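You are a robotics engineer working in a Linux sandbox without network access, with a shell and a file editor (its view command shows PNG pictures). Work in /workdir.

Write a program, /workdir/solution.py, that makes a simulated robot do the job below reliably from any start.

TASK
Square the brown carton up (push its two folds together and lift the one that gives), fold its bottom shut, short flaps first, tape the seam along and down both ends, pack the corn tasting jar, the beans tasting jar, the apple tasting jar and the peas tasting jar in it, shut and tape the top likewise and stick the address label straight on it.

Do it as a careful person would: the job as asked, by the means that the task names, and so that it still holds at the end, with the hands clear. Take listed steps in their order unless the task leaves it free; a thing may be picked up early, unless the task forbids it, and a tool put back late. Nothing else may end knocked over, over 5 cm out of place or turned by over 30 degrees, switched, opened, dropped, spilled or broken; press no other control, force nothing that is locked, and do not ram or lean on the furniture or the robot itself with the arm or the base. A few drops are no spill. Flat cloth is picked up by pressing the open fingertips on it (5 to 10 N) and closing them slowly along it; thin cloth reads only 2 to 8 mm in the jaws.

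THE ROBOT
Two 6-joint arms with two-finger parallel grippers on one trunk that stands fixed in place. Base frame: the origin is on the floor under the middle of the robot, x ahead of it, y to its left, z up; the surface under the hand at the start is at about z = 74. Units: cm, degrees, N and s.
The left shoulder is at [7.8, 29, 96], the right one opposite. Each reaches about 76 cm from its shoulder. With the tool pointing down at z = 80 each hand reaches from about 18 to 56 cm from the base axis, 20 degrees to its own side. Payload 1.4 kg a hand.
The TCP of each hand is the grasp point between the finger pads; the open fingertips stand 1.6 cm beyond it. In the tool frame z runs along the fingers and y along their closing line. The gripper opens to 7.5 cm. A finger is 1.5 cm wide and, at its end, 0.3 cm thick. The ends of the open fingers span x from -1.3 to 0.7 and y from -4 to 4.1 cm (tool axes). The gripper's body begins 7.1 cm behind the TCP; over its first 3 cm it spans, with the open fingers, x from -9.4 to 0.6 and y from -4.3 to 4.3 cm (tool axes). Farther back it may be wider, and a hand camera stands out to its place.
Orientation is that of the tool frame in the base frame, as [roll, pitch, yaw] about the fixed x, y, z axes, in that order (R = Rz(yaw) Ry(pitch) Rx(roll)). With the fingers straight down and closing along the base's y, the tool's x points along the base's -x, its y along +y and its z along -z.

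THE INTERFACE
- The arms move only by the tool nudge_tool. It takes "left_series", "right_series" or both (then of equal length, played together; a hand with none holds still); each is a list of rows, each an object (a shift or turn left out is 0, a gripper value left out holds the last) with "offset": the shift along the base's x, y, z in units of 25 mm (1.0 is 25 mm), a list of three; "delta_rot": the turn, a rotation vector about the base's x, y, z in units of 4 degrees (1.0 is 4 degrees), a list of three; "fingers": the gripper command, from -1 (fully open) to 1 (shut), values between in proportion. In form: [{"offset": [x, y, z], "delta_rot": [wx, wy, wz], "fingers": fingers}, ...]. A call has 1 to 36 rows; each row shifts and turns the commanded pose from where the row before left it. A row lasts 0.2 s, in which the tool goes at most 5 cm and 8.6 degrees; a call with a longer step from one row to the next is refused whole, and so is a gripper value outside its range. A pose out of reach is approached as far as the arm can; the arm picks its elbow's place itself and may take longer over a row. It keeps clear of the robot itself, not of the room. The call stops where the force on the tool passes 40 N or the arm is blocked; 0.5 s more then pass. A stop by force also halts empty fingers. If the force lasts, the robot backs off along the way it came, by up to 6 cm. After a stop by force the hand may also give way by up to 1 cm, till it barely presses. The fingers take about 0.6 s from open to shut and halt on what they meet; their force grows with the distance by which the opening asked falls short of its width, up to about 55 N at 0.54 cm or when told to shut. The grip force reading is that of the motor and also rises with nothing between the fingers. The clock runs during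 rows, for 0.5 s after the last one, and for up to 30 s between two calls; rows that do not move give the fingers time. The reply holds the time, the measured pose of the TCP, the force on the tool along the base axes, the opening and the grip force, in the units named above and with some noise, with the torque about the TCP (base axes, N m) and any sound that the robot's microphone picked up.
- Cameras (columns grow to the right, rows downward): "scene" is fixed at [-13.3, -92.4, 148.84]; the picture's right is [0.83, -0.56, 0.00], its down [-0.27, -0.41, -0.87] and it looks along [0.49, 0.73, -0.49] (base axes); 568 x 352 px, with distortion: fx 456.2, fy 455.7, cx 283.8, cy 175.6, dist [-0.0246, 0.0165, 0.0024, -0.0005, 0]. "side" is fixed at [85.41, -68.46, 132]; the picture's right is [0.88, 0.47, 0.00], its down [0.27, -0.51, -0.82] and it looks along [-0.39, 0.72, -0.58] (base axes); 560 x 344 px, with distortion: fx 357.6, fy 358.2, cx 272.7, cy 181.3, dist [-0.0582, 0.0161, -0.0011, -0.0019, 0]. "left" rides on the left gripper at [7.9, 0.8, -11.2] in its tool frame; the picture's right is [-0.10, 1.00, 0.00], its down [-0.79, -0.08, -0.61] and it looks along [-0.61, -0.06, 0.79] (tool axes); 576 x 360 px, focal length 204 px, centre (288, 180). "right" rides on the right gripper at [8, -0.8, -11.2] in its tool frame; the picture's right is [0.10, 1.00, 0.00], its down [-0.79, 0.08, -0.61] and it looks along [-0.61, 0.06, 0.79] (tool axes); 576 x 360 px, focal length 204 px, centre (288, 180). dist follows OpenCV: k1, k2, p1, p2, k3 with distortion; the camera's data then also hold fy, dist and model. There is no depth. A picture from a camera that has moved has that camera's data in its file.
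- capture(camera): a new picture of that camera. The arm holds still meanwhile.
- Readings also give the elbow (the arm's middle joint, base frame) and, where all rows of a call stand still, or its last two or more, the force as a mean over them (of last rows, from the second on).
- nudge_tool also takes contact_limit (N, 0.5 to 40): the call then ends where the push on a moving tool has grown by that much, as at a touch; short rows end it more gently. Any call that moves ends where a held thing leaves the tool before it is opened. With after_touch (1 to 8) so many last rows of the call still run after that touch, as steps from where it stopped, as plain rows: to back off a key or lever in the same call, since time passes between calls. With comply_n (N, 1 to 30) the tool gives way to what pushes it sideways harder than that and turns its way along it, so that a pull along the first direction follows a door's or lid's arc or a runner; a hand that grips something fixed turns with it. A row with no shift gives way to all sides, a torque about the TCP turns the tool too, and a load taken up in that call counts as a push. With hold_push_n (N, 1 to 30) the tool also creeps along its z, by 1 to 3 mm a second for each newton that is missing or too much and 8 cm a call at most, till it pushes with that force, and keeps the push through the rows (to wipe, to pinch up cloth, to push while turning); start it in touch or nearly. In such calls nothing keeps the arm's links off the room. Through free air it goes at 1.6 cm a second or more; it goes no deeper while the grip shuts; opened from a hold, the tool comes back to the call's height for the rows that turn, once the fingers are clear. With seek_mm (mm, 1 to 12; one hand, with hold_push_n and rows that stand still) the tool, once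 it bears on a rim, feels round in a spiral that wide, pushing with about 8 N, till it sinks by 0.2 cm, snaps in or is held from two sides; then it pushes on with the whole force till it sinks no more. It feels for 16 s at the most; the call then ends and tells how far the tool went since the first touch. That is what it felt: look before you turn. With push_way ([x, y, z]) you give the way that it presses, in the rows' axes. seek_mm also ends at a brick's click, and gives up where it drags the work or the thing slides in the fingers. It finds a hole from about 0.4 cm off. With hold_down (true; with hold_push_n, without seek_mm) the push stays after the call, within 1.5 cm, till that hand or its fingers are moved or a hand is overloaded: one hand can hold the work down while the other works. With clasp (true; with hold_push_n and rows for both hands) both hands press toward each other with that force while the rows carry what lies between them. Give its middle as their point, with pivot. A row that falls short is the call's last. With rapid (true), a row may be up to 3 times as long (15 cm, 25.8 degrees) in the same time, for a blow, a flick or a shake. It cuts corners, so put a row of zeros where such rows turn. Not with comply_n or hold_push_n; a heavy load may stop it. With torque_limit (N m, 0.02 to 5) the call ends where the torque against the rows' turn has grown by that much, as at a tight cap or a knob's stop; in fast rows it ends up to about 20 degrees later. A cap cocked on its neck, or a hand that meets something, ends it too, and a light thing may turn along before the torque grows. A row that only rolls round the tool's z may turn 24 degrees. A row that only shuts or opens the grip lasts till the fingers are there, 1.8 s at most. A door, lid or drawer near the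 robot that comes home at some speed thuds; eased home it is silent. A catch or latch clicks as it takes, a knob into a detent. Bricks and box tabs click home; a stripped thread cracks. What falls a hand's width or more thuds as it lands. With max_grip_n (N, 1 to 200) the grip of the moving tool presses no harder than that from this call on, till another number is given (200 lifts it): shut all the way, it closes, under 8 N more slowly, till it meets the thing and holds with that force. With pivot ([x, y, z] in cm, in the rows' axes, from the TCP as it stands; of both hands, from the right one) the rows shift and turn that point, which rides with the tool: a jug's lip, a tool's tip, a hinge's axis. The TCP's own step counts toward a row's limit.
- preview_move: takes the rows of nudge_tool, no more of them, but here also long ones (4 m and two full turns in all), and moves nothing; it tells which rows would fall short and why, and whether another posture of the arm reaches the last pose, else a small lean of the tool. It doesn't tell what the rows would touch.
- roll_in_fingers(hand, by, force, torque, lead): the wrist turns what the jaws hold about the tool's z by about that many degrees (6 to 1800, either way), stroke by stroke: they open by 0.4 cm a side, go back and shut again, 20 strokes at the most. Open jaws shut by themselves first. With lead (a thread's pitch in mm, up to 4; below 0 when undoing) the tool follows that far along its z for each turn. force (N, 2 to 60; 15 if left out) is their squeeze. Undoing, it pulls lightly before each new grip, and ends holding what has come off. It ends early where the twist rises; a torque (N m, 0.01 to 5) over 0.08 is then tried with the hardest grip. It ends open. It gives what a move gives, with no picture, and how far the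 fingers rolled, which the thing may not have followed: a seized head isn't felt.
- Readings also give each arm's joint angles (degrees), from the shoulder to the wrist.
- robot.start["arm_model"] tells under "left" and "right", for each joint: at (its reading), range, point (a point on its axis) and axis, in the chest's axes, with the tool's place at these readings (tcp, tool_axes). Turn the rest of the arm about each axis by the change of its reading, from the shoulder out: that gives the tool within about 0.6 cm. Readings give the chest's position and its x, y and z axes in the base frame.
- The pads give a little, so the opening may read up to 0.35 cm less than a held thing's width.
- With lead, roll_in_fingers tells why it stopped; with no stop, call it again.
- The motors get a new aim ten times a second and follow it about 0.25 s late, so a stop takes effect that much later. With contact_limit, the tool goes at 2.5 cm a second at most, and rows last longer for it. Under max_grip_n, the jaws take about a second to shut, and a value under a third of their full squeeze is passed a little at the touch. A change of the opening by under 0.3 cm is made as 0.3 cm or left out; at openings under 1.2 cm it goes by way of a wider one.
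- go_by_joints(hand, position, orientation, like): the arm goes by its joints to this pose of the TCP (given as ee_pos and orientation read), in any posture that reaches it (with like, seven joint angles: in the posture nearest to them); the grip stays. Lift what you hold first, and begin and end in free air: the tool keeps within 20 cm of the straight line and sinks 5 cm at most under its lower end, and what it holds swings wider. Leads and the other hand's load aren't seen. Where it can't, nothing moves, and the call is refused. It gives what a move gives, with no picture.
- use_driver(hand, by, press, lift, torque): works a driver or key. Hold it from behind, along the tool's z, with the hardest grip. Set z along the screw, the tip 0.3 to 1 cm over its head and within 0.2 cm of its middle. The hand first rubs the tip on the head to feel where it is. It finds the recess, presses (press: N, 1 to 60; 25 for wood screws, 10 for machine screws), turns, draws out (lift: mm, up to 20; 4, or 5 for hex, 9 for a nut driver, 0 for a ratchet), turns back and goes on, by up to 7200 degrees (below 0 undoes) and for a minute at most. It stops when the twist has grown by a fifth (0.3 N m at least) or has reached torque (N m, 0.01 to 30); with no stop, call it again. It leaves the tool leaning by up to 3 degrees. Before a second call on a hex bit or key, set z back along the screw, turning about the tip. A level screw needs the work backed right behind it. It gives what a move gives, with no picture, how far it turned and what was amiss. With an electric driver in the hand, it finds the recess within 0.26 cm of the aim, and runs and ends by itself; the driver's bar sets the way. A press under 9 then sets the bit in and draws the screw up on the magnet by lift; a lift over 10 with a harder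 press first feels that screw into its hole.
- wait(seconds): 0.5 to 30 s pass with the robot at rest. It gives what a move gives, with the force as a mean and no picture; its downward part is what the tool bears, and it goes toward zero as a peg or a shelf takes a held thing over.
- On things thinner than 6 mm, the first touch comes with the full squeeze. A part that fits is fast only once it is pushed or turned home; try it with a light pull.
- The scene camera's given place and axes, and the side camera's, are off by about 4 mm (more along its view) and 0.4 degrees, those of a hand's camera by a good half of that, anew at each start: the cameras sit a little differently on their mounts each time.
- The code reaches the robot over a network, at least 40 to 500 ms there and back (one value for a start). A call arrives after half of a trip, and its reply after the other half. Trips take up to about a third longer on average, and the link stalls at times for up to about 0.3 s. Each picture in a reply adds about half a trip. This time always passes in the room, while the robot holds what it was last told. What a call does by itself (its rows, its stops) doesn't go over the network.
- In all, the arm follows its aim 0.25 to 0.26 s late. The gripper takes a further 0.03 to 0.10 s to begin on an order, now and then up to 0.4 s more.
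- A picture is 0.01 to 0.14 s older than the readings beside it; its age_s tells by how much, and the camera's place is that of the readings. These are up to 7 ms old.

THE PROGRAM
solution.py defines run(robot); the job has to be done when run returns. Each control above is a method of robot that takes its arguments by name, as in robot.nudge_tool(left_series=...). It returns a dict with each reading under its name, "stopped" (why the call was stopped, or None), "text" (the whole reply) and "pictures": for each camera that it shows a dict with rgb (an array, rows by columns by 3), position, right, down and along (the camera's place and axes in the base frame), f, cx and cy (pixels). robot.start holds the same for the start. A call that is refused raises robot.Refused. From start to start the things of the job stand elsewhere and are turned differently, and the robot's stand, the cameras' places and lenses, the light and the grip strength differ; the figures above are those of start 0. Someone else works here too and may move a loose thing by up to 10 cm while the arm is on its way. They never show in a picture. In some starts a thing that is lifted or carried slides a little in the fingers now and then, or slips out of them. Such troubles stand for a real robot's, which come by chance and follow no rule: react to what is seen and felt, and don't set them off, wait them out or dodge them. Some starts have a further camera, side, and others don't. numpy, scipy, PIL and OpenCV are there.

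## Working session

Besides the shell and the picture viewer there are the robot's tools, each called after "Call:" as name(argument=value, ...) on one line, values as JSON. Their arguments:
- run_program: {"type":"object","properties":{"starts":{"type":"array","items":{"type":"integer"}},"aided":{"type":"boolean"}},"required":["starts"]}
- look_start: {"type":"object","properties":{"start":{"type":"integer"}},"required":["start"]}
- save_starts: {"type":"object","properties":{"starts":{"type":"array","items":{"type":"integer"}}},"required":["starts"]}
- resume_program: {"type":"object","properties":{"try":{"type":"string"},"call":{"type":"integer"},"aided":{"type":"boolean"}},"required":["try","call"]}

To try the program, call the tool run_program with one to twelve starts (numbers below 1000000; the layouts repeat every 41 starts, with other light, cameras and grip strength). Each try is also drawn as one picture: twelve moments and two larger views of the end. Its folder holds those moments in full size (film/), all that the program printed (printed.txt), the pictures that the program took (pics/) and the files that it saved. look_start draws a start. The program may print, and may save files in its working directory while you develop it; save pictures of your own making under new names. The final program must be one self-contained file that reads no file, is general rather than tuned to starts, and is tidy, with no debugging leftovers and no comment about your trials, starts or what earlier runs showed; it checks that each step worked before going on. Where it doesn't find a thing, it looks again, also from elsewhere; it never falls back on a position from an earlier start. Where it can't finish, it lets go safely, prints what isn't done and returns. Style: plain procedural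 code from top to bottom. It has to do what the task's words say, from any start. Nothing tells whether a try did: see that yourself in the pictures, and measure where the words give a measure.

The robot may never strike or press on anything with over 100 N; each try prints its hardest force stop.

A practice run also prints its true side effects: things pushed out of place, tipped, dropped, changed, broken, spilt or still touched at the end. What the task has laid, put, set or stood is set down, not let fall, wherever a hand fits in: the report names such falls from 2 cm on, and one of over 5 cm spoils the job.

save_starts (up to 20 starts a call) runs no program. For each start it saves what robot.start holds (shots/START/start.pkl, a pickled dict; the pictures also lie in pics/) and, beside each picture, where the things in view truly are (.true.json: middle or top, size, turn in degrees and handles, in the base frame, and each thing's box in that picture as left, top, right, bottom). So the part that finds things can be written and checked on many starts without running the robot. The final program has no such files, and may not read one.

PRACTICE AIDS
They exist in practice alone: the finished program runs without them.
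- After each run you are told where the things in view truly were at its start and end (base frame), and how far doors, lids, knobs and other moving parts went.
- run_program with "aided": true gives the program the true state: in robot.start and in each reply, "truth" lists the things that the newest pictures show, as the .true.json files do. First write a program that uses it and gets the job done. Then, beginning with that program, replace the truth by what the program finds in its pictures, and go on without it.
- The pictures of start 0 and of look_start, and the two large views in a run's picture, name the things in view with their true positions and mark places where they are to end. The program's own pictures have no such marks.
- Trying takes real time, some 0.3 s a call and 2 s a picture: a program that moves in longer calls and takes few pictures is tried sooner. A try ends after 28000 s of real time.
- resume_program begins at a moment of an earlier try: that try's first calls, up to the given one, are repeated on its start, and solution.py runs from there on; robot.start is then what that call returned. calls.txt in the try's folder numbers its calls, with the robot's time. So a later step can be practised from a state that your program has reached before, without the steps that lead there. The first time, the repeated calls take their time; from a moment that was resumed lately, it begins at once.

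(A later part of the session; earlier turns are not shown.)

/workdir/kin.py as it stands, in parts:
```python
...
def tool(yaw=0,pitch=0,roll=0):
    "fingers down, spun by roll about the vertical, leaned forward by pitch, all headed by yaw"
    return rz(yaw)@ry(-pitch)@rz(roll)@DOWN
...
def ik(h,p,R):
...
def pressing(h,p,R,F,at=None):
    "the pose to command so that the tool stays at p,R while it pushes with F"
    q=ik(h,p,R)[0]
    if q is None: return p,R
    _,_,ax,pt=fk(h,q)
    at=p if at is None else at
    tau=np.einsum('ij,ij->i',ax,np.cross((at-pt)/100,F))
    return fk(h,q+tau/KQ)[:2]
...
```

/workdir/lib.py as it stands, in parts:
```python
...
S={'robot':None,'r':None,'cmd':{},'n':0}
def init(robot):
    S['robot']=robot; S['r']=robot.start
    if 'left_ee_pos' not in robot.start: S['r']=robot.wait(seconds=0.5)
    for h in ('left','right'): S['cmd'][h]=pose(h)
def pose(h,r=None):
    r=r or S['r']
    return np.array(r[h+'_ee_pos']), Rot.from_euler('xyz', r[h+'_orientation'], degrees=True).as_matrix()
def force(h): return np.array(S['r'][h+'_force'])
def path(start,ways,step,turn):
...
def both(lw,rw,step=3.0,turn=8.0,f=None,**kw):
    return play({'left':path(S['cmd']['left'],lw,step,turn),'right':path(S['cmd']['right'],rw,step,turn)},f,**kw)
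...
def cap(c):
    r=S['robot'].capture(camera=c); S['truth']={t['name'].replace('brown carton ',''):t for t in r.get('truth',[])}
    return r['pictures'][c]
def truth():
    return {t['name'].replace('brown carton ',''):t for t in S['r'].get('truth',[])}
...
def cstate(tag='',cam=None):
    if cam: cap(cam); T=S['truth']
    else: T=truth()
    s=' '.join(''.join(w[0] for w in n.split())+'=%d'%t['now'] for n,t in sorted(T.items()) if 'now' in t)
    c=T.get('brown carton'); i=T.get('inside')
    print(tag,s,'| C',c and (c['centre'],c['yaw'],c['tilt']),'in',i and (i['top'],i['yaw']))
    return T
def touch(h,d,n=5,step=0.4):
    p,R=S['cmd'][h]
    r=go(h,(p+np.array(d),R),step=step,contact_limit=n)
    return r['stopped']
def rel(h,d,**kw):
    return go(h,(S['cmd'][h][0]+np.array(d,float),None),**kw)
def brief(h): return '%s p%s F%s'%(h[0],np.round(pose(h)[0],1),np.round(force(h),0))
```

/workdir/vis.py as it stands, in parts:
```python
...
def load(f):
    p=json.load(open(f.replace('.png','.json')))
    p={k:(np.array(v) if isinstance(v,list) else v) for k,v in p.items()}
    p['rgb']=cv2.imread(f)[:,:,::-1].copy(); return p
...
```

```bash
cd /workdir; cat > solution.py <<'E'
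import sys; sys.path.insert(0,'/workdir')
from lib import *
Z=np.array([0,0,1.])
def ang():
    T=truth(); return [T[n]['now'] for n in ('left wall','right wall','back wall') if n in T][:1], T['inside']['top'][2]
def run(robot):
    init(robot)
    for ll,lr,who in [(-12,-12,'right'),(3,3,'right'),(3,3,'left'),(25,-12,'left'),(-12,35,'right'),(25,25,'left')]:
        T=cstate('','scene')
        i=T['inside']; a=i['yaw']*D
        ex=np.array([np.cos(a),np.sin(a),0]); ey=np.array([-ex[1],ex[0],0])
        C=np.array([*i['top'][:2],74])+4*ey
        P={'left':C-9.5*ex,'right':C+23*ex}; sg={'left':1,'right':-1}
        R={'left':tool(i['yaw'],ll,90),'right':tool(i['yaw']+180,lr,-90)}
        tip={h:1.6*R[h][:,2] for h in R}
        both(*[[(P[h]-sg[h]*2*ex+6*Z-tip[h],R[h]),(P[h]-sg[h]*2*ex+1.2*Z-tip[h],R[h])] for h in P],f={'left':1,'right':1})
        z={}
        for h in P:
            touch(h,[0,0,-3],4); z[h]=pose(h)[0][2]
        base={h:np.array([*(P[h]-sg[h]*0.35*ex-tip[h])[:2],z[h]+0.05]) for h in P}
        both(*[[(base[h],R[h])] for h in P],step=0.5)
        F=20
        both(*[[pressing(h,base[h]+sg[h]*ex*0.6,R[h],sg[h]*ex*F)] for h in P],step=0.5,turn=1.5)
        print(ll,lr,who,'z',z,brief('left'),brief('right'),ang())
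        def at(t):
            W={}
            d=np.cos(t*D)*ex*sg[who]-np.sin(t*D)*Z
            for h in P:
                s=1 if h==who else -1
                p=base[h]+(32.5*(sg[who]*ex-d) if h==who else 0)
                W[h]=pressing(h,p+s*d*0.6,R[h],s*d*F)
            return W
        for t in (2,5,10):
            W=at(t); r=both([W['left']],[W['right']],step=0.4,turn=1); print('   ',t,brief('left'),brief('right'),ang())
            if r['stopped']: break
        if 3<ang()[0][0]<177:
            cap('left'); cap('right'); cap('scene'); return
        W=at(0); both([W['left']],[W['right']],step=1,turn=2)
        both(*[[(base[h]-sg[h]*ex*1.5+0.3*Z,R[h]),(base[h]-sg[h]*ex*1.5+8*Z,R[h])] for h in P],step=1,turn=3)
E
```

```text
(no output)
```

Call:
resume_program(try="005_start13", call=5, aided=true)

```text
start 13: the program ran to its end; ended at 124 s after 67 calls; force stops 0; side effects: gift is still touched; gift right is still touched; gift back is still touched; gift left is still touched; picture: runs/012_start13/film.png
truly, at the start (base frame, cm): brown carton middle [32.4, 1.0, 74.2], turned -92.0 degrees; corn tasting jar middle [22.3, 36.4, 77.9], turned -96.0 degrees; brown carton inside top [28.4, 1.1, 81.1], turned -92.0 degrees; beans tasting jar middle [21.3, 27.4, 77.9], turned -96.0 degrees; apple tasting jar middle [30.9, 35.4, 77.9], turned -96.0 degrees; peas tasting jar middle [29.9, 26.5, 77.9], turned -96.0 degrees; address label middle [45.7, 21.6, 81.5], turned -101.0 degrees; brown carton left bottom flap middle [24.9, 4.0, 74.8], turned to 0.0 degrees (shut 90.0, open 0.0); brown carton left wall middle [32.5, 3.7, 74.8], turned to 2.0 degrees (shut 90.0, open 0.0); brown carton front bottom flap middle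 [24.4, 1.3, 74.2], turned to 0.0 degrees (shut 90.0, open 0.0); brown carton left top flap middle [40.1, 3.4, 74.8], turned to 0.0 degrees (shut 90.0, open 0.0); brown carton back bottom flap middle [23.9, -12.2, 75.0], turned to 0.0 degrees (shut 90.0, open 0.0); brown carton back wall middle [31.9, -12.5, 75.0], turned to 178.0 degrees (shut 90.0, open 0.0); brown carton front top flap middle [40.4, 0.7, 74.2], turned to 0.0 degrees (shut 90.0, open 0.0); tasting jar board middle [26.1, 31.4, 74.4], turned -96.0 degrees; brown carton back top flap middle [39.9, -12.8, 75.0], turned to 0.0 degrees (shut 90.0, open 0.0)
truly, at the end (base frame, cm): brown carton middle [35.4, -13.5, 76.6], turned -98.0 degrees; corn tasting jar middle [22.3, 36.4, 77.9], turned -96.0 degrees; brown carton inside top [31.3, -14.7, 83.3], turned -98.0 degrees; beans tasting jar middle [21.3, 27.4, 77.9], turned -96.0 degrees; apple tasting jar middle [30.9, 35.4, 77.9], turned -96.0 degrees; peas tasting jar middle [29.9, 26.5, 77.9], turned -96.0 degrees; address label middle [45.7, 21.6, 81.5], turned -101.0 degrees; brown carton left wall middle [35.8, -11.2, 79.6], turned to 16.7 degrees (shut 90.0, open 0.0); brown carton right wall middle [33.2, -29.4, 74.4], turned to 16.7 degrees (shut 90.0, open 0.0); brown carton back wall middle [33.5, -27.0, 77.4], turned to 163.3 degrees (shut 90.0, open 0.0); brown carton left top flap middle [43.3, -12.2, 79.6], turned to 0.0 degrees (shut 90.0, open 0.0); brown carton right bottom flap middle [25.7, -28.3, 74.4], turned to 0.3 degrees (shut 90.0, open 0.0); brown carton right top flap middle [40.7, -30.4, 74.4], turned to 0.3 degrees (shut 90.0, open 0.0); brown carton left bottom flap middle [28.2, -10.1, 79.6], turned to -0.0 degrees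 (shut 90.0, open 0.0); brown carton back bottom flap middle [25.6, -25.8, 77.4], turned to 0.1 degrees (shut 90.0, open 0.0); red tape gun middle [40.6, -43.4, 76.9], turned -6.0 degrees
truly, parts that move: brown carton left bottom flap turns from 90 (shut) to 0 (open) degrees: 0 at the start, 0 to 0 on the way, -0 at the end; brown carton left wall turns from 90 (shut) to 0 (open) degrees: 2 at the start, 2 to 16.7 on the way, 16.7 at the end; brown carton front bottom flap turns from 90 (shut) to 0 (open) degrees: 0 at the start, 0 to 0.5 on the way, 0.4 at the end; brown carton left top flap turns from 90 (shut) to 0 (open) degrees: 0 at the start, 0 to 0 on the way, 0 at the end; brown carton back bottom flap turns from 90 (shut) to 0 (open) degrees: 0 at the start, 0 to 0.1 on the way, 0.1 at the end; brown carton back wall turns from 90 (shut) to 0 (open) degrees: 178 at the start, 163.3 to 178 on the way, 163.3 at the end; brown carton front top flap turns from 90 (shut) to 0 (open) degrees: 0 at the start, 0 to 0.2 on the way, 0.2 at the end; brown carton back top flap turns from 90 (shut) to 0 (open) degrees: 0 at the start, 0 to 0.1 on the way, 0.1 at the end
1. 13. -0.] r p[ 33.9 -29.5  76.6] F[ -0. -13.  -1.] ([2.0], 81.5)
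    5 l p[35.8  2.2 76. ] F[ 2. 12. -2.] r p[ 33.9 -29.4  78.2] F[  1. -13.  -0.] ([2.0], 81.9)
    10 l p[35.9  2.2 76.2] F[ 2. 11. -3.] r p[ 33.9 -29.1  80.8] F[ -0. -13.   1.] ([2.0], 82.6)
 bbf=0 btf=0 bw=178 fbf=0 ftf=0 lbf=0 ltf=0 lw=2 | C ([35.2, -7.6, 74.2], -94.0, 0) in ([31.3, -7.4, 81.1], -94.0)
3 3 left z {'left': np.float64(75.72), 'right': np.float64(75.51)} l p[36.2  1.5 76. ] F[-1. 16. -0.] r p[ 33.5 -30.2  75.6] F[ -2. -14.   0.] ([2.0], 81.2)
    2 l p[36.2  1.5 76.9] F[ 1. 14. -2.] r p[ 33.5 -30.2  75.6] F[ -2. -13.  -0.] ([2.0], 81.7)
    5 l p[36.2  1.5 78.4] F[ 1. 14. -1.] r p[ 33.4 -30.2  75.6] F[ -1. -13.  -2.] ([2.0], 82.8)
    10 l p[36.1  1.2 81.2] F[ 2. 14.  1.] r p[ 33.4 -30.3  75.7] F[  1. -13.  -4.] ([2.0], 84.7)
 bbf=0 btf=0 bw=178 fbf=0 ftf=0 lbf=0 ltf=0 lw=2 | C ([35.4, -8.3, 74.2], -94.0, 0) in ([31.4, -8.0, 81.1], -94.0)
25 -12 left z {'left': np.float64(75.76), 'right': np.float64(75.52)} l p[36.   1.6 76.1] F[ 3. 18.  6.] r p[ 33.9 -30.5  75.7] F[ -1. -15.   1.] ([2.0], 81.2)
    2 l p[36.   1.6 76.8] F[ 3. 14. -2.] r p[ 33.9 -30.5  75.7] F[ -0. -15.  -1.] ([2.0], 81.6)
    5 l p[36.   1.6 78.3] F[ 1. 13. -1.] r p[ 33.9 -30.6  75.8] F[  0. -12.  -2.] ([2.1], 82.6)
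    10 l p[36.   1.4 81. ] F[ 2. 13.  0.] r p[ 33.9 -30.6  75.8] F[ -2. -13.  -2.] ([2.1], 84.5)
 bbf=0 btf=0 bw=178 fbf=0 ftf=0 lbf=0 ltf=0 lw=2 | C ([35.5, -8.2, 74.2], -95.0, 0) in ([31.5, -7.9, 81.1], -95.0)
-12 35 right z {'left': np.float64(75.72), 'right': np.float64(76.7)} l p[37.1 -4.6 75.9] F[-3.  2.  0.] r p[ 32.8 -29.2  78.3] F[ 0. -1. -0.] ([2.0], 81.1)
    2 l p[37.1 -4.6 75.9] F[1. 1. 0.] r p[ 32.9 -29.1  79.4] F[ 1. -2.  0.] ([2.0], 81.1)
    5 l p[37.  -4.6 76. ] F[ 2. -2. -0.] r p[ 32.9 -29.   80.9] F[ 0. -1. -0.] ([2.0], 81.1)
    10 l p[37.  -4.6 76.2] F[ 1. -2. -0.] r p[ 33.2 -28.9  83.5] F[ 0. -0. -0.] ([2.0], 81.1)
 bbf=0 btf=0 bw=178 fbf=0 ftf=0 lbf=0 ltf=0 lw=2 | C ([35.5, -13.8, 74.2], -98.0, 0) in ([31.5, -13.2, 81.1], -98.0)
25 25 left z {'left': np.float64(75.85), 'right': np.float64(76.04)} l p[36.8 -4.  76.2] F[ 3. 18.  5.] r p[ 31.9 -36.6  76.1] F[ -2. -16.   4.] ([2.0], 81.1)
    2 l p[36.8 -4.  76.8] F[ 2. 16. -0.] r p[ 31.9 -36.6  76.1] F[ -2. -16.   6.] ([3.2], 81.4)
    5 l p[36.9 -4.1 78.4] F[ 2. 13. -0.] r p[ 31.9 -36.6  76.1] F[ -3. -15.   3.] ([8.1], 82.1)
    10 l p[37.  -4.6 81.1] F[ 3. 12.  2.] r p[ 31.9 -36.6  76.1] F[ -2. -12.  -1.] ([16.7], 83.3)
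```

```bash
cd /workdir; cat > solution.py <<'E'
import sys; sys.path.insert(0,'/workdir')
from lib import *
Z=np.array([0,0,1.])
def ang():
    T=truth(); return [T[n]['now'] if n!='back wall' else round(180-T[n]['now'],1) for n in ('left wall','right wall','back wall') if n in T][0]
def run(robot):
    init(robot)
    z={}
    for hl,hr in [(a,b) for a in (0.05,0.3,0.55) for b in (0.05,0.35,0.6,0.85)]:
        cap('scene'); T=S['truth']
        i=T['inside']; a=i['yaw']*D
        ex=np.array([np.cos(a),np.sin(a),0]); ey=np.array([-ex[1],ex[0],0])
        C=np.array([*i['top'][:2],74])+4*ey
        P={'left':C-9.5*ex,'right':C+23*ex}; sg={'left':1,'right':-1}
        R={'left':tool(i['yaw'],25,90),'right':tool(i['yaw']+180,25,-90)}
        tip={h:1.6*R[h][:,2] for h in R}
        if not z:
            both(*[[(P[h]-sg[h]*2*ex+6*Z-tip[h],R[h]),(P[h]-sg[h]*2*ex+1.2*Z-tip[h],R[h])] for h in P],f={'left':1,'right':1})
            for h in P:
                touch(h,[0,0,-3],4); z[h]=pose(h)[0][2]
            print(z)
        base={h:np.array([*(P[h]-sg[h]*0.35*ex-tip[h])[:2],z[h]+dz]) for h,dz in (('left',hl),('right',hr))}
        both(*[[(base[h]-sg[h]*ex,R[h]),(base[h],R[h])] for h in P],step=0.5)
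        zz=[round(pose(h)[0][2]-z[h],2) for h in P]
        F=22
        def at(who,t):
            W={}
            d=np.cos(t*D)*ex*sg[who]-np.sin(t*D)*Z
            for h in P:
                s=1 if h==who else -1
                p=base[h]+(32.5*(sg[who]*ex-d) if h==who else 0)
                W[h]=pressing(h,p+s*d*0.8,R[h],s*d*F)
            return [W['left']],[W['right']]
        both(*at('left',0),step=0.6,turn=2)
        res=[ang()]; dist=np.linalg.norm(pose('left')[0]-pose('right')[0]); f=force('left')[1]
        for who in ('left','right'):
            both(*at(who,4),step=0.5,turn=1); res.append(ang())
            both(*at(who,0),step=0.8,turn=2)
        both(*[[(base[h]-sg[h]*ex*1.0+0.1*Z,R[h])] for h in P],step=1,turn=3)
        print(hl,hr,*zz,'dist %.2f F %.0f'%(dist,f),res,'after',ang(),i['top'][:2],i['yaw'])
E
```

```text
(no output)
```

Call:
resume_program(try="005_start13", call=5, aided=true)

```text
start 13: the program ran to its end; ended at 156 s after 99 calls; force stops 0; side effects: gift label feed is still touched; picture: runs/013_start13/film.png
truly, at the start (base frame, cm): brown carton middle [32.4, 1.0, 74.2], turned -92.0 degrees; corn tasting jar middle [22.3, 36.4, 77.9], turned -96.0 degrees; brown carton inside top [28.4, 1.1, 81.1], turned -92.0 degrees; beans tasting jar middle [21.3, 27.4, 77.9], turned -96.0 degrees; apple tasting jar middle [30.9, 35.4, 77.9], turned -96.0 degrees; peas tasting jar middle [29.9, 26.5, 77.9], turned -96.0 degrees; address label middle [45.7, 21.6, 81.5], turned -101.0 degrees; brown carton left bottom flap middle [24.9, 4.0, 74.8], turned to 0.0 degrees (shut 90.0, open 0.0); brown carton left wall middle [32.5, 3.7, 74.8], turned to 2.0 degrees (shut 90.0, open 0.0); brown carton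 front bottom flap middle [24.4, 1.3, 74.2], turned to 0.0 degrees (shut 90.0, open 0.0); brown carton left top flap middle [40.1, 3.4, 74.8], turned to 0.0 degrees (shut 90.0, open 0.0); brown carton back bottom flap middle [23.9, -12.2, 75.0], turned to 0.0 degrees (shut 90.0, open 0.0); brown carton back wall middle [31.9, -12.5, 75.0], turned to 178.0 degrees (shut 90.0, open 0.0); brown carton front top flap middle [40.4, 0.7, 74.2], turned to 0.0 degrees (shut 90.0, open 0.0); tasting jar board middle [26.1, 31.4, 74.4], turned -96.0 degrees; brown carton back top flap middle [39.9, -12.8, 75.0], turned to 0.0 degrees (shut 90.0, open 0.0)
truly, at the end (base frame, cm): brown carton middle [36.9, 0.9, 74.2], turned -98.0 degrees; corn tasting jar middle [22.3, 36.4, 77.9], turned -96.0 degrees; brown carton inside top [33.0, 1.4, 81.1], turned -98.0 degrees; beans tasting jar middle [21.3, 27.4, 77.9], turned -96.0 degrees; apple tasting jar middle [30.9, 35.4, 77.9], turned -96.0 degrees; peas tasting jar middle [29.9, 26.5, 77.9], turned -96.0 degrees; address label middle [45.7, 21.6, 81.5], turned -101.0 degrees; brown carton left wall middle [37.3, 3.6, 74.8], turned to 2.0 degrees (shut 90.0, open 0.0); brown carton right wall middle [34.6, -15.3, 74.4], turned to 2.0 degrees (shut 90.0, open 0.0); brown carton left top flap middle [44.9, 2.5, 74.8], turned to 0.0 degrees (shut 90.0, open 0.0); brown carton left bottom flap middle [29.8, 4.7, 74.8], turned to 0.0 degrees (shut 90.0, open 0.0); brown carton back wall middle [35.0, -12.5, 75.0], turned to 178.0 degrees (shut 90.0, open 0.0); brown carton right bottom flap middle [27.1, -14.2, 74.4], turned to 0.2 degrees (shut 90.0, open 0.0); brown carton front top flap middle [44.9, -0.3, 74.2], turned to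 0.1 degrees (shut 90.0, open 0.0); brown carton front bottom flap middle [29.0, 2.0, 74.2], turned to 0.2 degrees (shut 90.0, open 0.0); brown carton back top flap middle [43.0, -13.6, 75.0], turned to 0.0 degrees (shut 90.0, open 0.0)
truly, parts that move: brown carton left bottom flap turns from 90 (shut) to 0 (open) degrees: 0 at the start, 0 to 0 on the way, 0 at the end; brown carton left wall turns from 90 (shut) to 0 (open) degrees: 2 at the start, 2 to 11.2 on the way, 2 at the end; brown carton front bottom flap turns from 90 (shut) to 0 (open) degrees: 0 at the start, 0 to 0.2 on the way, 0.2 at the end; brown carton left top flap turns from 90 (shut) to 0 (open) degrees: 0 at the start, 0 to 0 on the way, 0 at the end; brown carton back bottom flap turns from 90 (shut) to 0 (open) degrees: 0 at the start, 0 to 0 on the way, 0 at the end; brown carton back wall turns from 90 (shut) to 0 (open) degrees: 178 at the start, 168.8 to 178 on the way, 178 at the end; brown carton front top flap turns from 90 (shut) to 0 (open) degrees: 0 at the start, 0 to 0.1 on the way, 0.1 at the end; brown carton back top flap turns from 90 (shut) to 0 (open) degrees: 0 at the start, 0 to 0 on the way, 0 at the end
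{'left': np.float64(75.74), 'right': np.float64(75.39)}
0.05 0.05 0.03 -0.02 dist 32.79 F 20 [2.0, 2.0, 2.0] after 2.0 [31.0, -6.1] -92.0
0.05 0.35 0.17 0.25 dist 32.75 F 18 [2.0, 2.0, 2.0] after 2.0 [31.1, -6.2] -93.0
0.05 0.6 0.01 0.53 dist 32.74 F 20 [2.0, 6.4, 9.4] after 2.0 [31.2, -6.3] -93.0
0.05 0.85 0.04 0.74 dist 32.76 F 18 [2.0, 7.0, 11.2] after 2.0 [31.5, -6.4] -94.0
0.3 0.05 0.32 0.11 dist 32.80 F 20 [2.0, 2.0, 2.0] after 2.0 [31.4, -6.4] -95.0
0.3 0.35 0.2 0.27 dist 32.78 F 19 [2.0, 2.0, 2.0] after 2.0 [31.5, -6.5] -95.0
0.3 0.6 0.2 0.62 dist 32.69 F 18 [2.0, 6.6, 9.7] after 2.0 [31.5, -6.7] -95.0
0.3 0.85 0.29 0.78 dist 32.75 F 19 [2.0, 2.0, 10.8] after 2.0 [31.7, -6.8] -95.0
0.55 0.05 0.52 0.02 dist 25.66 F 0 [2.0, 2.0, 2.0] after 2.0 [31.7, -6.9] -96.0
0.55 0.35 0.7 0.36 dist 25.84 F 1 [2.0, 2.0, 2.0] after 2.0 [32.2, -3.6] -97.0
0.55 0.6 0.69 0.6 dist 26.06 F 1 [2.0, 2.0, 2.0] after 2.0 [32.7, -0.7] -98.0
0.55 0.85 0.8 1.03 dist 26.03 F 0 [2.0, 2.0, 2.0] after 2.0 [33.0, 1.1] -98.0
```

```bash
cd /workdir; cat >> lib.py <<'E'
Z=np.array([0,0,1.])
def ang():
    T=truth(); return ([T[n]['now'] if n!='back wall' else round(180-T[n]['now'],1) for n in ('left wall','right wall','back wall') if n in T]+[None])[0]
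E
cat > solution.py <<'E'
import sys; sys.path.insert(0,'/workdir')
from lib import *
def run(robot):
    init(robot)
    z={}
    cap('scene'); T=S['truth']
    i=T['inside']; a=i['yaw']*D; yaw=i['yaw']
    ex=np.array([np.cos(a),np.sin(a),0]); ey=np.array([-ex[1],ex[0],0])
    C=np.array([*i['top'][:2],74])+4*ey
    P={'left':C-9.5*ex,'right':C+23*ex}; sg={'left':1,'right':-1}
    R={'left':tool(yaw,25,90),'right':tool(yaw+180,25,-90)}
    tip={h:1.6*R[h][:,2] for h in R}
    both(*[[(P[h]-sg[h]*2*ex+6*Z-tip[h],R[h]),(P[h]-sg[h]*2*ex+1.2*Z-tip[h],R[h])] for h in P],f={'left':1,'right':1})
    for h in P:
        touch(h,[0,0,-3],4); z[h]=pose(h)[0][2]
    base={h:np.array([*(P[h]-sg[h]*0.35*ex-tip[h])[:2],z[h]+dz]) for h,dz in (('left',0.1),('right',0.7))}
    both(*[[(base[h]-sg[h]*ex,R[h]),(base[h],R[h])] for h in P],step=0.5)
    def at(t):
        F=np.interp(t,[2,10,30,60],[22,20,10,6])
        d=(19+13.5*np.cos(t*D))*ex+13.5*np.sin(t*D)*Z; d/=np.linalg.norm(d)
        RL=tool(yaw,np.interp(t,[60,130],[25,55]),90)
        pl=base['left']+tip['left']-1.6*RL[:,2]
        pr=base['right']+13.5*((np.cos(t*D)-1)*ex+(np.sin(t*D)-np.sin(2*D))*Z)
        return pressing('left',pl+ex*0.036*F,RL,(ex*d@ex)*ex*F),pressing('right',pr-d*0.036*F,R['right'],-d*F)
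    def arc(ts):
        W=[at(t) for t in ts]
        return both([w[0] for w in W],[w[1] for w in W],step=0.8,turn=2)
    arc([2])
    for a0,a1 in [(2,10),(10,30),(30,60),(60,90),(90,110),(110,130)]:
        r=arc(np.arange(a0+2,a1+1,2.)); print(brief('left'),brief('right'),end=' '); cstate('a%d'%a1,'scene')
    rel('right',ex*6+Z*5,step=1); rel('right',ex*14+2*Z,step=1); cstate('released','scene')
    S['r']=robot.wait(seconds=10); cstate('later','scene')
    S['r']=robot.wait(seconds=30); cstate('later','scene')
E
```

```text
(no output)
```

Call:
resume_program(try="005_start13", call=5, aided=true)

```text
start 13: the program ran to its end; ended at 84 s after 25 calls; force stops 0; side effects: gift is still touched; picture: runs/014_start13/film.png
truly, at the start (base frame, cm): brown carton middle [32.4, 1.0, 74.2], turned -92.0 degrees; corn tasting jar middle [22.3, 36.4, 77.9], turned -96.0 degrees; brown carton inside top [28.4, 1.1, 81.1], turned -92.0 degrees; beans tasting jar middle [21.3, 27.4, 77.9], turned -96.0 degrees; apple tasting jar middle [30.9, 35.4, 77.9], turned -96.0 degrees; peas tasting jar middle [29.9, 26.5, 77.9], turned -96.0 degrees; address label middle [45.7, 21.6, 81.5], turned -101.0 degrees; brown carton left bottom flap middle [24.9, 4.0, 74.8], turned to 0.0 degrees (shut 90.0, open 0.0); brown carton left wall middle [32.5, 3.7, 74.8], turned to 2.0 degrees (shut 90.0, open 0.0); brown carton front bottom flap middle [24.4, 1.3, 74.2], turned to 0.0 degrees (shut 90.0, open 0.0); brown carton left top flap middle [40.1, 3.4, 74.8], turned to 0.0 degrees (shut 90.0, open 0.0); brown carton back bottom flap middle [23.9, -12.2, 75.0], turned to 0.0 degrees (shut 90.0, open 0.0); brown carton back wall middle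 [31.9, -12.5, 75.0], turned to 178.0 degrees (shut 90.0, open 0.0); brown carton front top flap middle [40.4, 0.7, 74.2], turned to 0.0 degrees (shut 90.0, open 0.0); tasting jar board middle [26.1, 31.4, 74.4], turned -96.0 degrees; brown carton back top flap middle [39.9, -12.8, 75.0], turned to 0.0 degrees (shut 90.0, open 0.0)
truly, at the end (base frame, cm): brown carton middle [35.0, -5.7, 74.2], turned -92.0 degrees; corn tasting jar middle [22.3, 36.4, 77.9], turned -96.0 degrees; brown carton inside top [31.0, -5.5, 81.1], turned -92.0 degrees; beans tasting jar middle [21.3, 27.4, 77.9], turned -96.0 degrees; apple tasting jar middle [30.9, 35.4, 77.9], turned -96.0 degrees; peas tasting jar middle [29.9, 26.5, 77.9], turned -96.0 degrees; address label middle [45.7, 21.6, 81.5], turned -101.0 degrees; brown carton left wall middle [35.1, -2.9, 74.8], turned to 2.0 degrees (shut 90.0, open 0.0); brown carton left top flap middle [42.7, -3.2, 74.8], turned to 0.0 degrees (shut 90.0, open 0.0); brown carton left bottom flap middle [27.5, -2.6, 74.8], turned to 0.0 degrees (shut 90.0, open 0.0); brown carton front top flap middle [43.0, -6.0, 74.2], turned to -0.0 degrees (shut 90.0, open 0.0); brown carton front bottom flap middle [26.9, -5.4, 74.2], turned to -0.0 degrees (shut 90.0, open 0.0); brown carton right wall middle [34.3, -22.0, 74.4], turned to 2.0 degrees (shut 90.0, open 0.0); brown carton back wall middle [34.4, -19.2, 75.0], turned to 178.0 degrees (shut 90.0, open 0.0); brown carton right bottom flap middle [26.7, -21.6, 74.4], turned to -0.0 degrees (shut 90.0, open 0.0); brown carton back top flap middle [42.4, -19.5, 75.0], turned to 0.0 degrees (shut 90.0, open 0.0)
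truly, parts that move: brown carton left bottom flap turns from 90 (shut) to 0 (open) degrees: 0 at the start, 0 to 0 on the way, 0 at the end; brown carton left wall turns from 90 (shut) to 0 (open) degrees: 2 at the start, 2 to 2 on the way, 2 at the end; brown carton front bottom flap turns from 90 (shut) to 0 (open) degrees: 0 at the start, 0 to 0 on the way, -0 at the end; brown carton left top flap turns from 90 (shut) to 0 (open) degrees: 0 at the start, 0 to 0 on the way, 0 at the end; brown carton back bottom flap turns from 90 (shut) to 0 (open) degrees: 0 at the start, 0 to 0 on the way, 0 at the end; brown carton back wall turns from 90 (shut) to 0 (open) degrees: 178 at the start, 178 to 178 on the way, 178 at the end; brown carton front top flap turns from 90 (shut) to 0 (open) degrees: 0 at the start, 0 to 0 on the way, -0 at the end; brown carton back top flap turns from 90 (shut) to 0 (open) degrees: 0 at the start, 0 to 0 on the way, 0 at the end
l p[35.2  5.2 75.6] F[ 2. -4. 10.] r p[ 33.6 -26.2  79.1] F[ 0. -1. -1.] a10 bbf=0 btf=0 bw=178 fbf=0 ftf=0 lbf=0 ltf=0 lw=2 | C ([35.0, -5.2, 74.2], -93.0, 0) in ([31.1, -5.0, 81.1], -93.0)
l p[35.2  5.  75.6] F[ 0. -0.  4.] r p[ 34.2 -26.6  82.7] F[-2.  0. -1.] a30 bbf=0 btf=0 bw=178 fbf=0 ftf=0 lbf=0 ltf=0 lw=2 | C ([35.0, -5.2, 74.2], -93.0, 0) in ([31.1, -5.0, 81.1], -93.0)
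l p[35.2  4.8 75.7] F[0. 1. 4.] r p[ 34.5 -22.6  87.3] F[ 1. -1. -1.] a60 bbf=0 btf=0 bw=178 fbf=0 ftf=0 lbf=0 ltf=0 lw=2 | C ([35.0, -5.2, 74.2], -93.0, 0) in ([31.1, -5.0, 81.1], -93.0)
l p[35.2  5.2 75.6] F[1. 4. 6.] r p[ 34.7 -16.   89.2] F[-1.  1. -0.] a90 bbf=0 btf=0 bw=178 fbf=0 ftf=0 lbf=0 ltf=0 lw=2 | C ([35.0, -5.2, 74.2], -93.0, 0) in ([31.1, -5.0, 81.1], -93.0)
l p[35.2  5.1 75.5] F[2. 6. 7.] r p[ 34.8 -11.6  88.2] F[-0. -0.  0.] a110 bbf=0 btf=0 bw=178 fbf=0 ftf=0 lbf=0 ltf=0 lw=2 | C ([35.0, -5.4, 74.2], -93.0, 0) in ([31.0, -5.2, 81.1], -93.0)
l p[35.4  5.1 75.3] F[0. 2. 2.] r p[35.  -7.5 85.8] F[ 0. -0.  2.] a130 bbf=0 btf=0 bw=178 fbf=0 ftf=0 lbf=0 ltf=0 lw=2 | C ([35.0, -5.7, 74.2], -92.0, 0) in ([31.0, -5.5, 81.1], -92.0)
released bbf=0 btf=0 bw=178 fbf=0 ftf=0 lbf=0 ltf=0 lw=2 | C ([35.0, -5.7, 74.2], -92.0, 0) in ([31.0, -5.5, 81.1], -92.0)
later bbf=0 btf=0 bw=178 fbf=0 ftf=0 lbf=0 ltf=0 lw=2 | C ([35.0, -5.7, 74.2], -92.0, 0) in ([31.0, -5.5, 81.1], -92.0)
later bbf=0 btf=0 bw=178 fbf=0 ftf=0 lbf=0 ltf=0 lw=2 | C ([35.0, -5.7, 74.2], -92.0, 0) in ([31.0, -5.5, 81.1], -92.0)
```

```bash
cd /workdir; cat > lg.py <<'E'
import sys,pickle,numpy as np
np.set_printoptions(precision=2,suppress=True,linewidth=200)
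import glob
d=glob.glob('/workdir/runs/%03d_*'%int(sys.argv[1]))[0]
L=pickle.load(open(d+'/log.pkl','rb'))
a,b=int(sys.argv[2]),int(sys.argv[3])
for k,e in list(enumerate(L))[a:b]:
    r=e['r']; print(k,r['clock'],*['%s %s F%s cz%.2f'%(h[0],np.array(r[h+'_ee_pos']),np.round(r[h+'_force']),e['cmd'][h][0][2]) for h in ('left','right')])
E
python3 lg.py 14 1 7; python3 lg.py 13 1 3;  python3 lg.py 13 17 31;python3 lg.py 13 45 59
```

```text
1 14.0 l [35.36  6.   75.74] F[ 2. -0.  0.] cz73.65 r [ 34.17 -32.07  76.8 ] F[-1. -0. -1.] cz76.65
2 15.8 l [35.34  5.94 75.75] F[0. 1. 1.] cz75.74 r [ 34.16 -32.06  75.41] F[ 0. -0.  0.] cz73.65
3 17.4 l [35.31  4.3  75.8 ] F[-2.  0.  1.] cz75.84 r [ 34.09 -30.3   75.98] F[ 0. -1. -0.] cz76.11
4 19.2 l [35.19  5.26 75.58] F[ 1. -6.  9.] cz74.37 r [ 33.55 -26.12  77.63] F[-0.  0.  0.] cz77.66
5 20.6 l [35.17  5.22 75.58] F[ 2. -4. 10.] cz74.48 r [ 33.6  -26.2   79.12] F[ 0. -1. -1.] cz79.23
6 23.6 l [35.25  4.98 75.64] F[ 0. -0.  4.] cz75.10 r [ 34.15 -26.58  82.68] F[-2.  0. -1.] cz82.78
1 14.0 l [35.28  5.94 75.74] F[ 2. -0.  0.] cz73.65 r [ 34.17 -32.07  76.8 ] F[-1. -0. -1.] cz76.65
2 15.8 l [35.32  5.95 75.76] F[-1. -0.  0.] cz75.74 r [ 34.16 -32.07  75.39] F[ 1. -2.  2.] cz73.65
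17 40.2 l [35.72  4.01 75.75] F[-2.  0.  0.] cz75.79 r [ 33.9  -30.56  75.92] F[ 1.  0. -1.] cz75.99
18 42.6 l [35.7   3.15 76.07] F[ 0. 20.  4.] cz77.98 r [ 33.95 -29.54  76.12] F[  1. -18.   4.] cz77.57
19 44.2 l [35.89  3.09 77.78] F[ 0. 16. -1.] cz79.99 r [ 33.9  -29.56  76.07] F[ -2. -14.   0.] cz77.75
20 45.4 l [35.82  3.1  76.2 ] F[ 1. 17.  5.] cz77.98 r [ 33.83 -29.65  75.99] F[  1. -16.   7.] cz77.57
21 47.0 l [35.98  3.03 76.12] F[-1. 15.  0.] cz78.20 r [ 33.87 -29.56  77.92] F[ -1. -14.   0.] cz79.66
22 48.2 l [35.98  3.06 75.96] F[ 0. 15.  4.] cz77.98 r [ 33.86 -29.63  76.06] F[ -3. -17.   7.] cz77.57
23 50.2 l [35.96  5.1  75.79] F[ 3. -2. -0.] cz75.89 r [ 33.99 -31.34  76.09] F[1. 0. 0.] cz76.09
24 51.8 l [36.29  3.91 75.78] F[-1.  0.  1.] cz75.79 r [ 33.67 -30.61  76.13] F[ 0. -0. -1.] cz76.24
25 54.2 l [36.32  3.08 75.94] F[ 4. 18.  6.] cz77.94 r [ 33.65 -29.57  76.3 ] F[ -0. -18.   7.] cz77.82
26 55.8 l [36.38  3.06 77.68] F[ 3. 14. -1.] cz79.95 r [ 33.62 -29.6   76.3 ] F[ -3. -15.  -1.] cz77.99
27 57.0 l [36.39  3.05 75.87] F[ 1. 16.  4.] cz77.94 r [ 33.57 -29.6   76.22] F[ -1. -16.   3.] cz77.82
28 58.6 l [36.53  2.92 75.92] F[ 0. 14.  0.] cz78.16 r [ 33.61 -29.51  78.39] F[ -1. -13.   0.] cz79.91
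29 59.8 l [36.51  2.93 75.88] F[ 1. 16.  2.] cz77.94 r [ 33.57 -29.72  76.2 ] F[ -3. -16.   4.] cz77.82
30 61.8 l [36.31  4.75 75.81] F[ 1. -0. -1.] cz75.89 r [ 33.62 -31.43  76.38] F[ 1. -1. -1.] cz76.34
45 86.4 l [36.39  3.28 75.94] F[-2.  0.  0.] cz76.04 r [ 33.22 -30.8   76.01] F[ 0.  0. -0.] cz75.99
46 88.9 l [36.38  2.65 76.14] F[ 1. 18.  3.] cz78.17 r [ 33.19 -29.88  76.09] F[ -2. -17.   7.] cz77.57
47 90.5 l [36.42  2.64 77.88] F[ 2. 16. -0.] cz80.17 r [ 33.17 -29.84  76.08] F[ -0. -16.  -1.] cz77.74
48 91.7 l [36.3   2.69 76.26] F[ 2. 18.  5.] cz78.17 r [ 33.17 -29.91  76.01] F[  0. -18.   6.] cz77.57
49 93.3 l [36.38  2.54 76.16] F[-0. 16. -1.] cz78.39 r [ 33.2  -29.93  77.99] F[ -1. -14.   1.] cz79.66
50 94.5 l [36.39  2.57 76.11] F[ 1. 16.  5.] cz78.17 r [ 33.16 -30.03  76.09] F[ -2. -18.   9.] cz77.57
51 96.5 l [36.51  4.29 76.04] F[ 1. -1.  0.] cz76.14 r [ 33.31 -31.68  76.13] F[-1.  1.  0.] cz76.09
52 97.9 l [36.7   3.24 76.03] F[-2.  1.  0.] cz76.04 r [ 33.53 -30.9   76.17] F[-0. -0. -0.] cz76.24
53 100.3 l [36.39  2.6  76.12] F[ 4. 19.  5.] cz78.17 r [ 33.54 -30.03  76.31] F[ -0. -16.   1.] cz77.82
54 101.9 l [36.47  2.56 77.8 ] F[ 1. 16.  0.] cz80.17 r [ 33.44 -30.06  76.29] F[ -1. -15.  -1.] cz77.99
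55 103.1 l [36.62  2.5  76.16] F[ 2. 15.  1.] cz78.17 r [ 33.41 -30.15  76.13] F[ -1. -14.   2.] cz77.82
56 104.7 l [36.65  2.4  76.15] F[ 2. 14. -0.] cz78.39 r [ 33.32 -30.03  78.27] F[ -1. -15.  -0.] cz79.91
57 105.9 l [36.65  2.39 76.11] F[-0. 16.  4.] cz78.17 r [ 33.33 -30.2   76.33] F[ -1. -17.  -0.] cz77.82
58 107.9 l [36.66  4.19 76.  ] F[-0. -1. -0.] cz76.14 r [ 33.37 -31.96  76.48] F[-1.  1.  1.] cz76.34
```

```bash
cd /workdir; sed -i 's/(ex\*d@ex)\*ex\*F/(d@ex)*ex*F/' solution.py; grep -n "d@ex" solution.py
```

```text
24:        return pressing('left',pl+ex*0.036*F,RL,(d@ex)*ex*F),pressing('right',pr-d*0.036*F,R['right'],-d*F)
```

Call:
resume_program(try="005_start13", call=5, aided=true)

```text
start 13: the program ran to its end; ended at 84 s after 25 calls; force stops 0; side effects: none; picture: runs/015_start13/film.png
truly, at the start (base frame, cm): brown carton middle [32.4, 1.0, 74.2], turned -92.0 degrees; corn tasting jar middle [22.3, 36.4, 77.9], turned -96.0 degrees; brown carton inside top [28.4, 1.1, 81.1], turned -92.0 degrees; beans tasting jar middle [21.3, 27.4, 77.9], turned -96.0 degrees; apple tasting jar middle [30.9, 35.4, 77.9], turned -96.0 degrees; peas tasting jar middle [29.9, 26.5, 77.9], turned -96.0 degrees; address label middle [45.7, 21.6, 81.5], turned -101.0 degrees; brown carton left bottom flap middle [24.9, 4.0, 74.8], turned to 0.0 degrees (shut 90.0, open 0.0); brown carton left wall middle [32.5, 3.7, 74.8], turned to 2.0 degrees (shut 90.0, open 0.0); brown carton front bottom flap middle [24.4, 1.3, 74.2], turned to 0.0 degrees (shut 90.0, open 0.0); brown carton left top flap middle [40.1, 3.4, 74.8], turned to 0.0 degrees (shut 90.0, open 0.0); brown carton back bottom flap middle [23.9, -12.2,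 75.0], turned to 0.0 degrees (shut 90.0, open 0.0); brown carton back wall middle [31.9, -12.5, 75.0], turned to 178.0 degrees (shut 90.0, open 0.0); brown carton front top flap middle [40.4, 0.7, 74.2], turned to 0.0 degrees (shut 90.0, open 0.0); tasting jar board middle [26.1, 31.4, 74.4], turned -96.0 degrees; brown carton back top flap middle [39.9, -12.8, 75.0], turned to 0.0 degrees (shut 90.0, open 0.0)
truly, at the end (base frame, cm): brown carton middle [34.7, -6.6, 74.2], turned -93.0 degrees; corn tasting jar middle [22.3, 36.4, 77.9], turned -96.0 degrees; brown carton inside top [30.7, -6.4, 81.1], turned -93.0 degrees; beans tasting jar middle [21.3, 27.4, 77.9], turned -96.0 degrees; apple tasting jar middle [30.9, 35.4, 77.9], turned -96.0 degrees; peas tasting jar middle [29.9, 26.5, 77.9], turned -96.0 degrees; address label middle [45.7, 21.6, 81.5], turned -101.0 degrees; brown carton left wall middle [35.1, 1.9, 81.1], turned to 80.1 degrees (shut 90.0, open 0.0); brown carton left top flap middle [42.7, 1.4, 81.0], turned to 1.3 degrees (shut 90.0, open 0.0); brown carton left bottom flap middle [27.5, 2.3, 81.1], turned to 0.0 degrees (shut 90.0, open 0.0); brown carton front top flap middle [42.6, -7.0, 74.2], turned to 0.0 degrees (shut 90.0, open 0.0); brown carton front bottom flap middle [26.7, -6.2, 74.2], turned to 0.0 degrees (shut 90.0, open 0.0); brown carton right wall middle [34.1, -17.4, 81.0], turned to 80.1 degrees (shut 90.0, open 0.0); brown carton right top flap middle [41.7, -17.8, 81.0], turned to -0.0 degrees (shut 90.0, open 0.0); brown carton right bottom flap middle [26.5, -17.0, 81.0], turned to -0.0 degrees (shut 90.0, open 0.0); brown carton back wall middle [34.5, -8.9, 87.8], turned to 99.9 degrees (shut 90.0, open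 0.0)
truly, parts that move: brown carton left bottom flap turns from 90 (shut) to 0 (open) degrees: 0 at the start, 0 to 0 on the way, 0 at the end; brown carton left wall turns from 90 (shut) to 0 (open) degrees: 2 at the start, 2 to 135 on the way, 80.1 at the end; brown carton front bottom flap turns from 90 (shut) to 0 (open) degrees: 0 at the start, 0 to 0 on the way, 0 at the end; brown carton left top flap turns from 90 (shut) to 0 (open) degrees: 0 at the start, 0 to 3.3 on the way, 1.3 at the end; brown carton back bottom flap turns from 90 (shut) to 0 (open) degrees: 0 at the start, 0 to 0 on the way, 0 at the end; brown carton back wall turns from 90 (shut) to 0 (open) degrees: 178 at the start, 45 to 178 on the way, 99.9 at the end; brown carton front top flap turns from 90 (shut) to 0 (open) degrees: 0 at the start, 0 to 0 on the way, 0 at the end; brown carton back top flap turns from 90 (shut) to 0 (open) degrees: 0 at the start, -0.5 to 0 on the way, -0.5 at the end
l p[35.4  3.5 76. ] F[-1. 14.  3.] r p[ 34.  -29.4  77.6] F[  2. -12.  -1.] a10 bbf=0 btf=0 bw=177 fbf=0 ftf=0 lbf=0 ltf=0 lw=2 | C ([35.0, -6.0, 74.6], -93.0, 2) in ([31.0, -5.5, 81.5], -93.0)
l p[35.5  3.9 75.9] F[ 2.  6. -0.] r p[ 34.3 -28.6  81.8] F[-0. -8.  1.] a30 bbf=0 btf=0 bw=177 fbf=0 ftf=0 lbf=0 ltf=0 lw=2 | C ([35.0, -5.7, 75.8], -92.0, 10) in ([31.1, -4.4, 82.6], -92.0)
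l p[35.4  4.2 75.8] F[-1.  4. -1.] r p[ 34.5 -23.5  86.9] F[-0. -3.  0.] a60 bbf=0 btf=0 bw=124 fbf=0 ftf=0 lbf=0 ltf=0 lw=55 rtf=0 | C ([35.0, -5.8, 74.2], -93.0, 0) in ([31.0, -5.6, 81.2], -93.0)
l p[35.5  4.4 75.7] F[-1.  5.  4.] r p[ 34.7 -16.1  89.3] F[-0. -2.  5.] a90 bbf=0 btf=0 bw=89 ftf=0 lbf=0 ltf=0 lw=90 rtf=0 rw=90 | C ([34.9, -5.9, 74.3], -93.0, 1) in ([31.0, -5.8, 81.2], -93.0)
l p[35.5  4.5 75.5] F[1. 3. 2.] r p[ 34.7 -11.3  88.5] F[ 0. -1.  5.] a110 bbf=0 btf=0 bw=67 ftf=0 lbf=0 ltf=2 lw=112 rtf=0 rw=112 | C ([34.9, -6.1, 74.4], -93.0, 1) in ([31.0, -6.1, 81.3], -93.0)
l p[35.4  4.6 75.4] F[ 2.  3. -2.] r p[34.7 -8.2 86.3] F[ -1. -11.  19.] a130 bbf=0 btf=0 bw=45 lbf=0 ltf=3 lw=135 rbf=0 rtf=0 rw=135 | C ([34.4, -7.3, 74.9], -94.0, 4) in ([30.4, -7.5, 81.8], -94.0)
released bw=99 fbf=0 ftf=0 lbf=0 ltf=1 lw=80 rbf=0 rtf=0 rw=80 | C ([34.7, -6.6, 74.2], -93.0, 0) in ([30.7, -6.4, 81.1], -93.0)
later bw=99 fbf=0 ftf=0 lbf=0 ltf=1 lw=80 rbf=0 rtf=0 rw=80 | C ([34.7, -6.6, 74.2], -93.0, 0) in ([30.7, -6.4, 81.1], -93.0)
later bw=99 fbf=0 ftf=0 lbf=0 ltf=1 lw=80 rbf=0 rtf=0 rw=80 | C ([34.7, -6.6, 74.2], -93.0, 0) in ([30.7, -6.4, 81.1], -93.0)
```

```bash
cd /workdir; cat > k1.py <<'E'
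from kin import *
Z=np.array([0,0,1.])
def gunpose(roller,phi,lam,beta,flip,L=19):
    t=np.array([np.cos(phi*D),np.sin(phi*D),0])
    g1=-(Z*np.cos(lam*D)+t*np.sin(lam*D)); g2=-(t*np.cos(lam*D)-Z*np.sin(lam*D)); g3=np.cross(g1,g2)
    z=-g3*np.sin(beta*D)+g1*np.cos(beta*D); y=-g2 if flip else g2
    return roller-L*g1,np.c_[np.cross(y,z),y,z]
if __name__=='__main__':
  for flip in (0,1):
    for beta in (45,65,90):
        print('flip',flip,'beta',beta)
        for phi in range(0,360,15):
            t=np.array([np.cos(phi*D),np.sin(phi*D),0]); s=''; ok=0
            for c in [(32,-12),(40,-15),(48,-20)]:
                for top in (83.3,):
                    c3=np.array([*c,top])
                    f=lambda u,dz,lam: ik('right',*gunpose(c3+t*u+Z*dz,phi,lam,beta,flip))[1]>3
                    a=[l for l in range(-90,41,5) if f(-10.7,-3,l) and f(-10,1.2,l)]
                    b=[l for l in range(-40,91,5) if f(10.7,-3,l) and f(10,1.2,l)]
                    s+=' | %9s %9s'%((a[0],a[-1]) if a else '-',(b[0],b[-1]) if b else '-')
                    ok+=bool(a and b and a[0]<=-20 and b[-1]>=25)
            if ok>=2: print('  phi',phi,s)
E
python3 k1.py
```

```text
flip 0 beta 45
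flip 0 beta 65
flip 0 beta 90
flip 1 beta 45
  phi 105  | (-70, 40) (-40, 30) | (-70, 40) (-40, 40) | (-50, 40) (-40, 60)
  phi 120  | (-55, 40) (-40, 45) | (-45, 40) (-40, 65) | (-20, 40) (-40, 80)
  phi 135  | (-40, 40) (-40, 65) | (-25, 40) (-40, 80) | (-10, 40) (-40, 85)
flip 1 beta 65
  phi 75  | (-75, 40) (-40, 15) | (-70, 40) (-40, 25) | (-75, 40) (-40, 30)
  phi 90  | (-80, 40) (-40, 35) | (-80, 40) (-40, 50) | (-85, 40) (-40, 85)
  phi 105  | (-80, 40) (-40, 55) | (-85, 40) (-40, 75) | (-90, 40) (-40, 90)
  phi 120  | (-75, 40) (-40, 75) | (-80, 40) (-40, 90) | (-60, 40) (-40, 85)
  phi 135  | (-75, 40) (-40, 75) | (-55, 40) (-40, 80) | (-25, 40) (-40, 70)
  phi 150  | (-50, 40) (-40, 85) | (-30, 40) (-40, 70) | (-10, 40) (-40, 45)
flip 1 beta 90
  phi 90  |  (20, 40) (-30, 90) | (-35, 40) (-35, 90) | (-50, 40) (-40, 90)
  phi 105  | (-35, 35) (-20, 90) | (-50, 40) (-35, 90) | (-90, 40) (-40, 85)
  phi 120  |  (-45, 5) (-15, 65) | (-90, 35) (-40, 55) | (-90, 40) (-40, 45)
  phi 135  | (-85, 15)   (5, 40) | (-90, 35) (-40, 40) | (-75, 40) (-40, 35)
```

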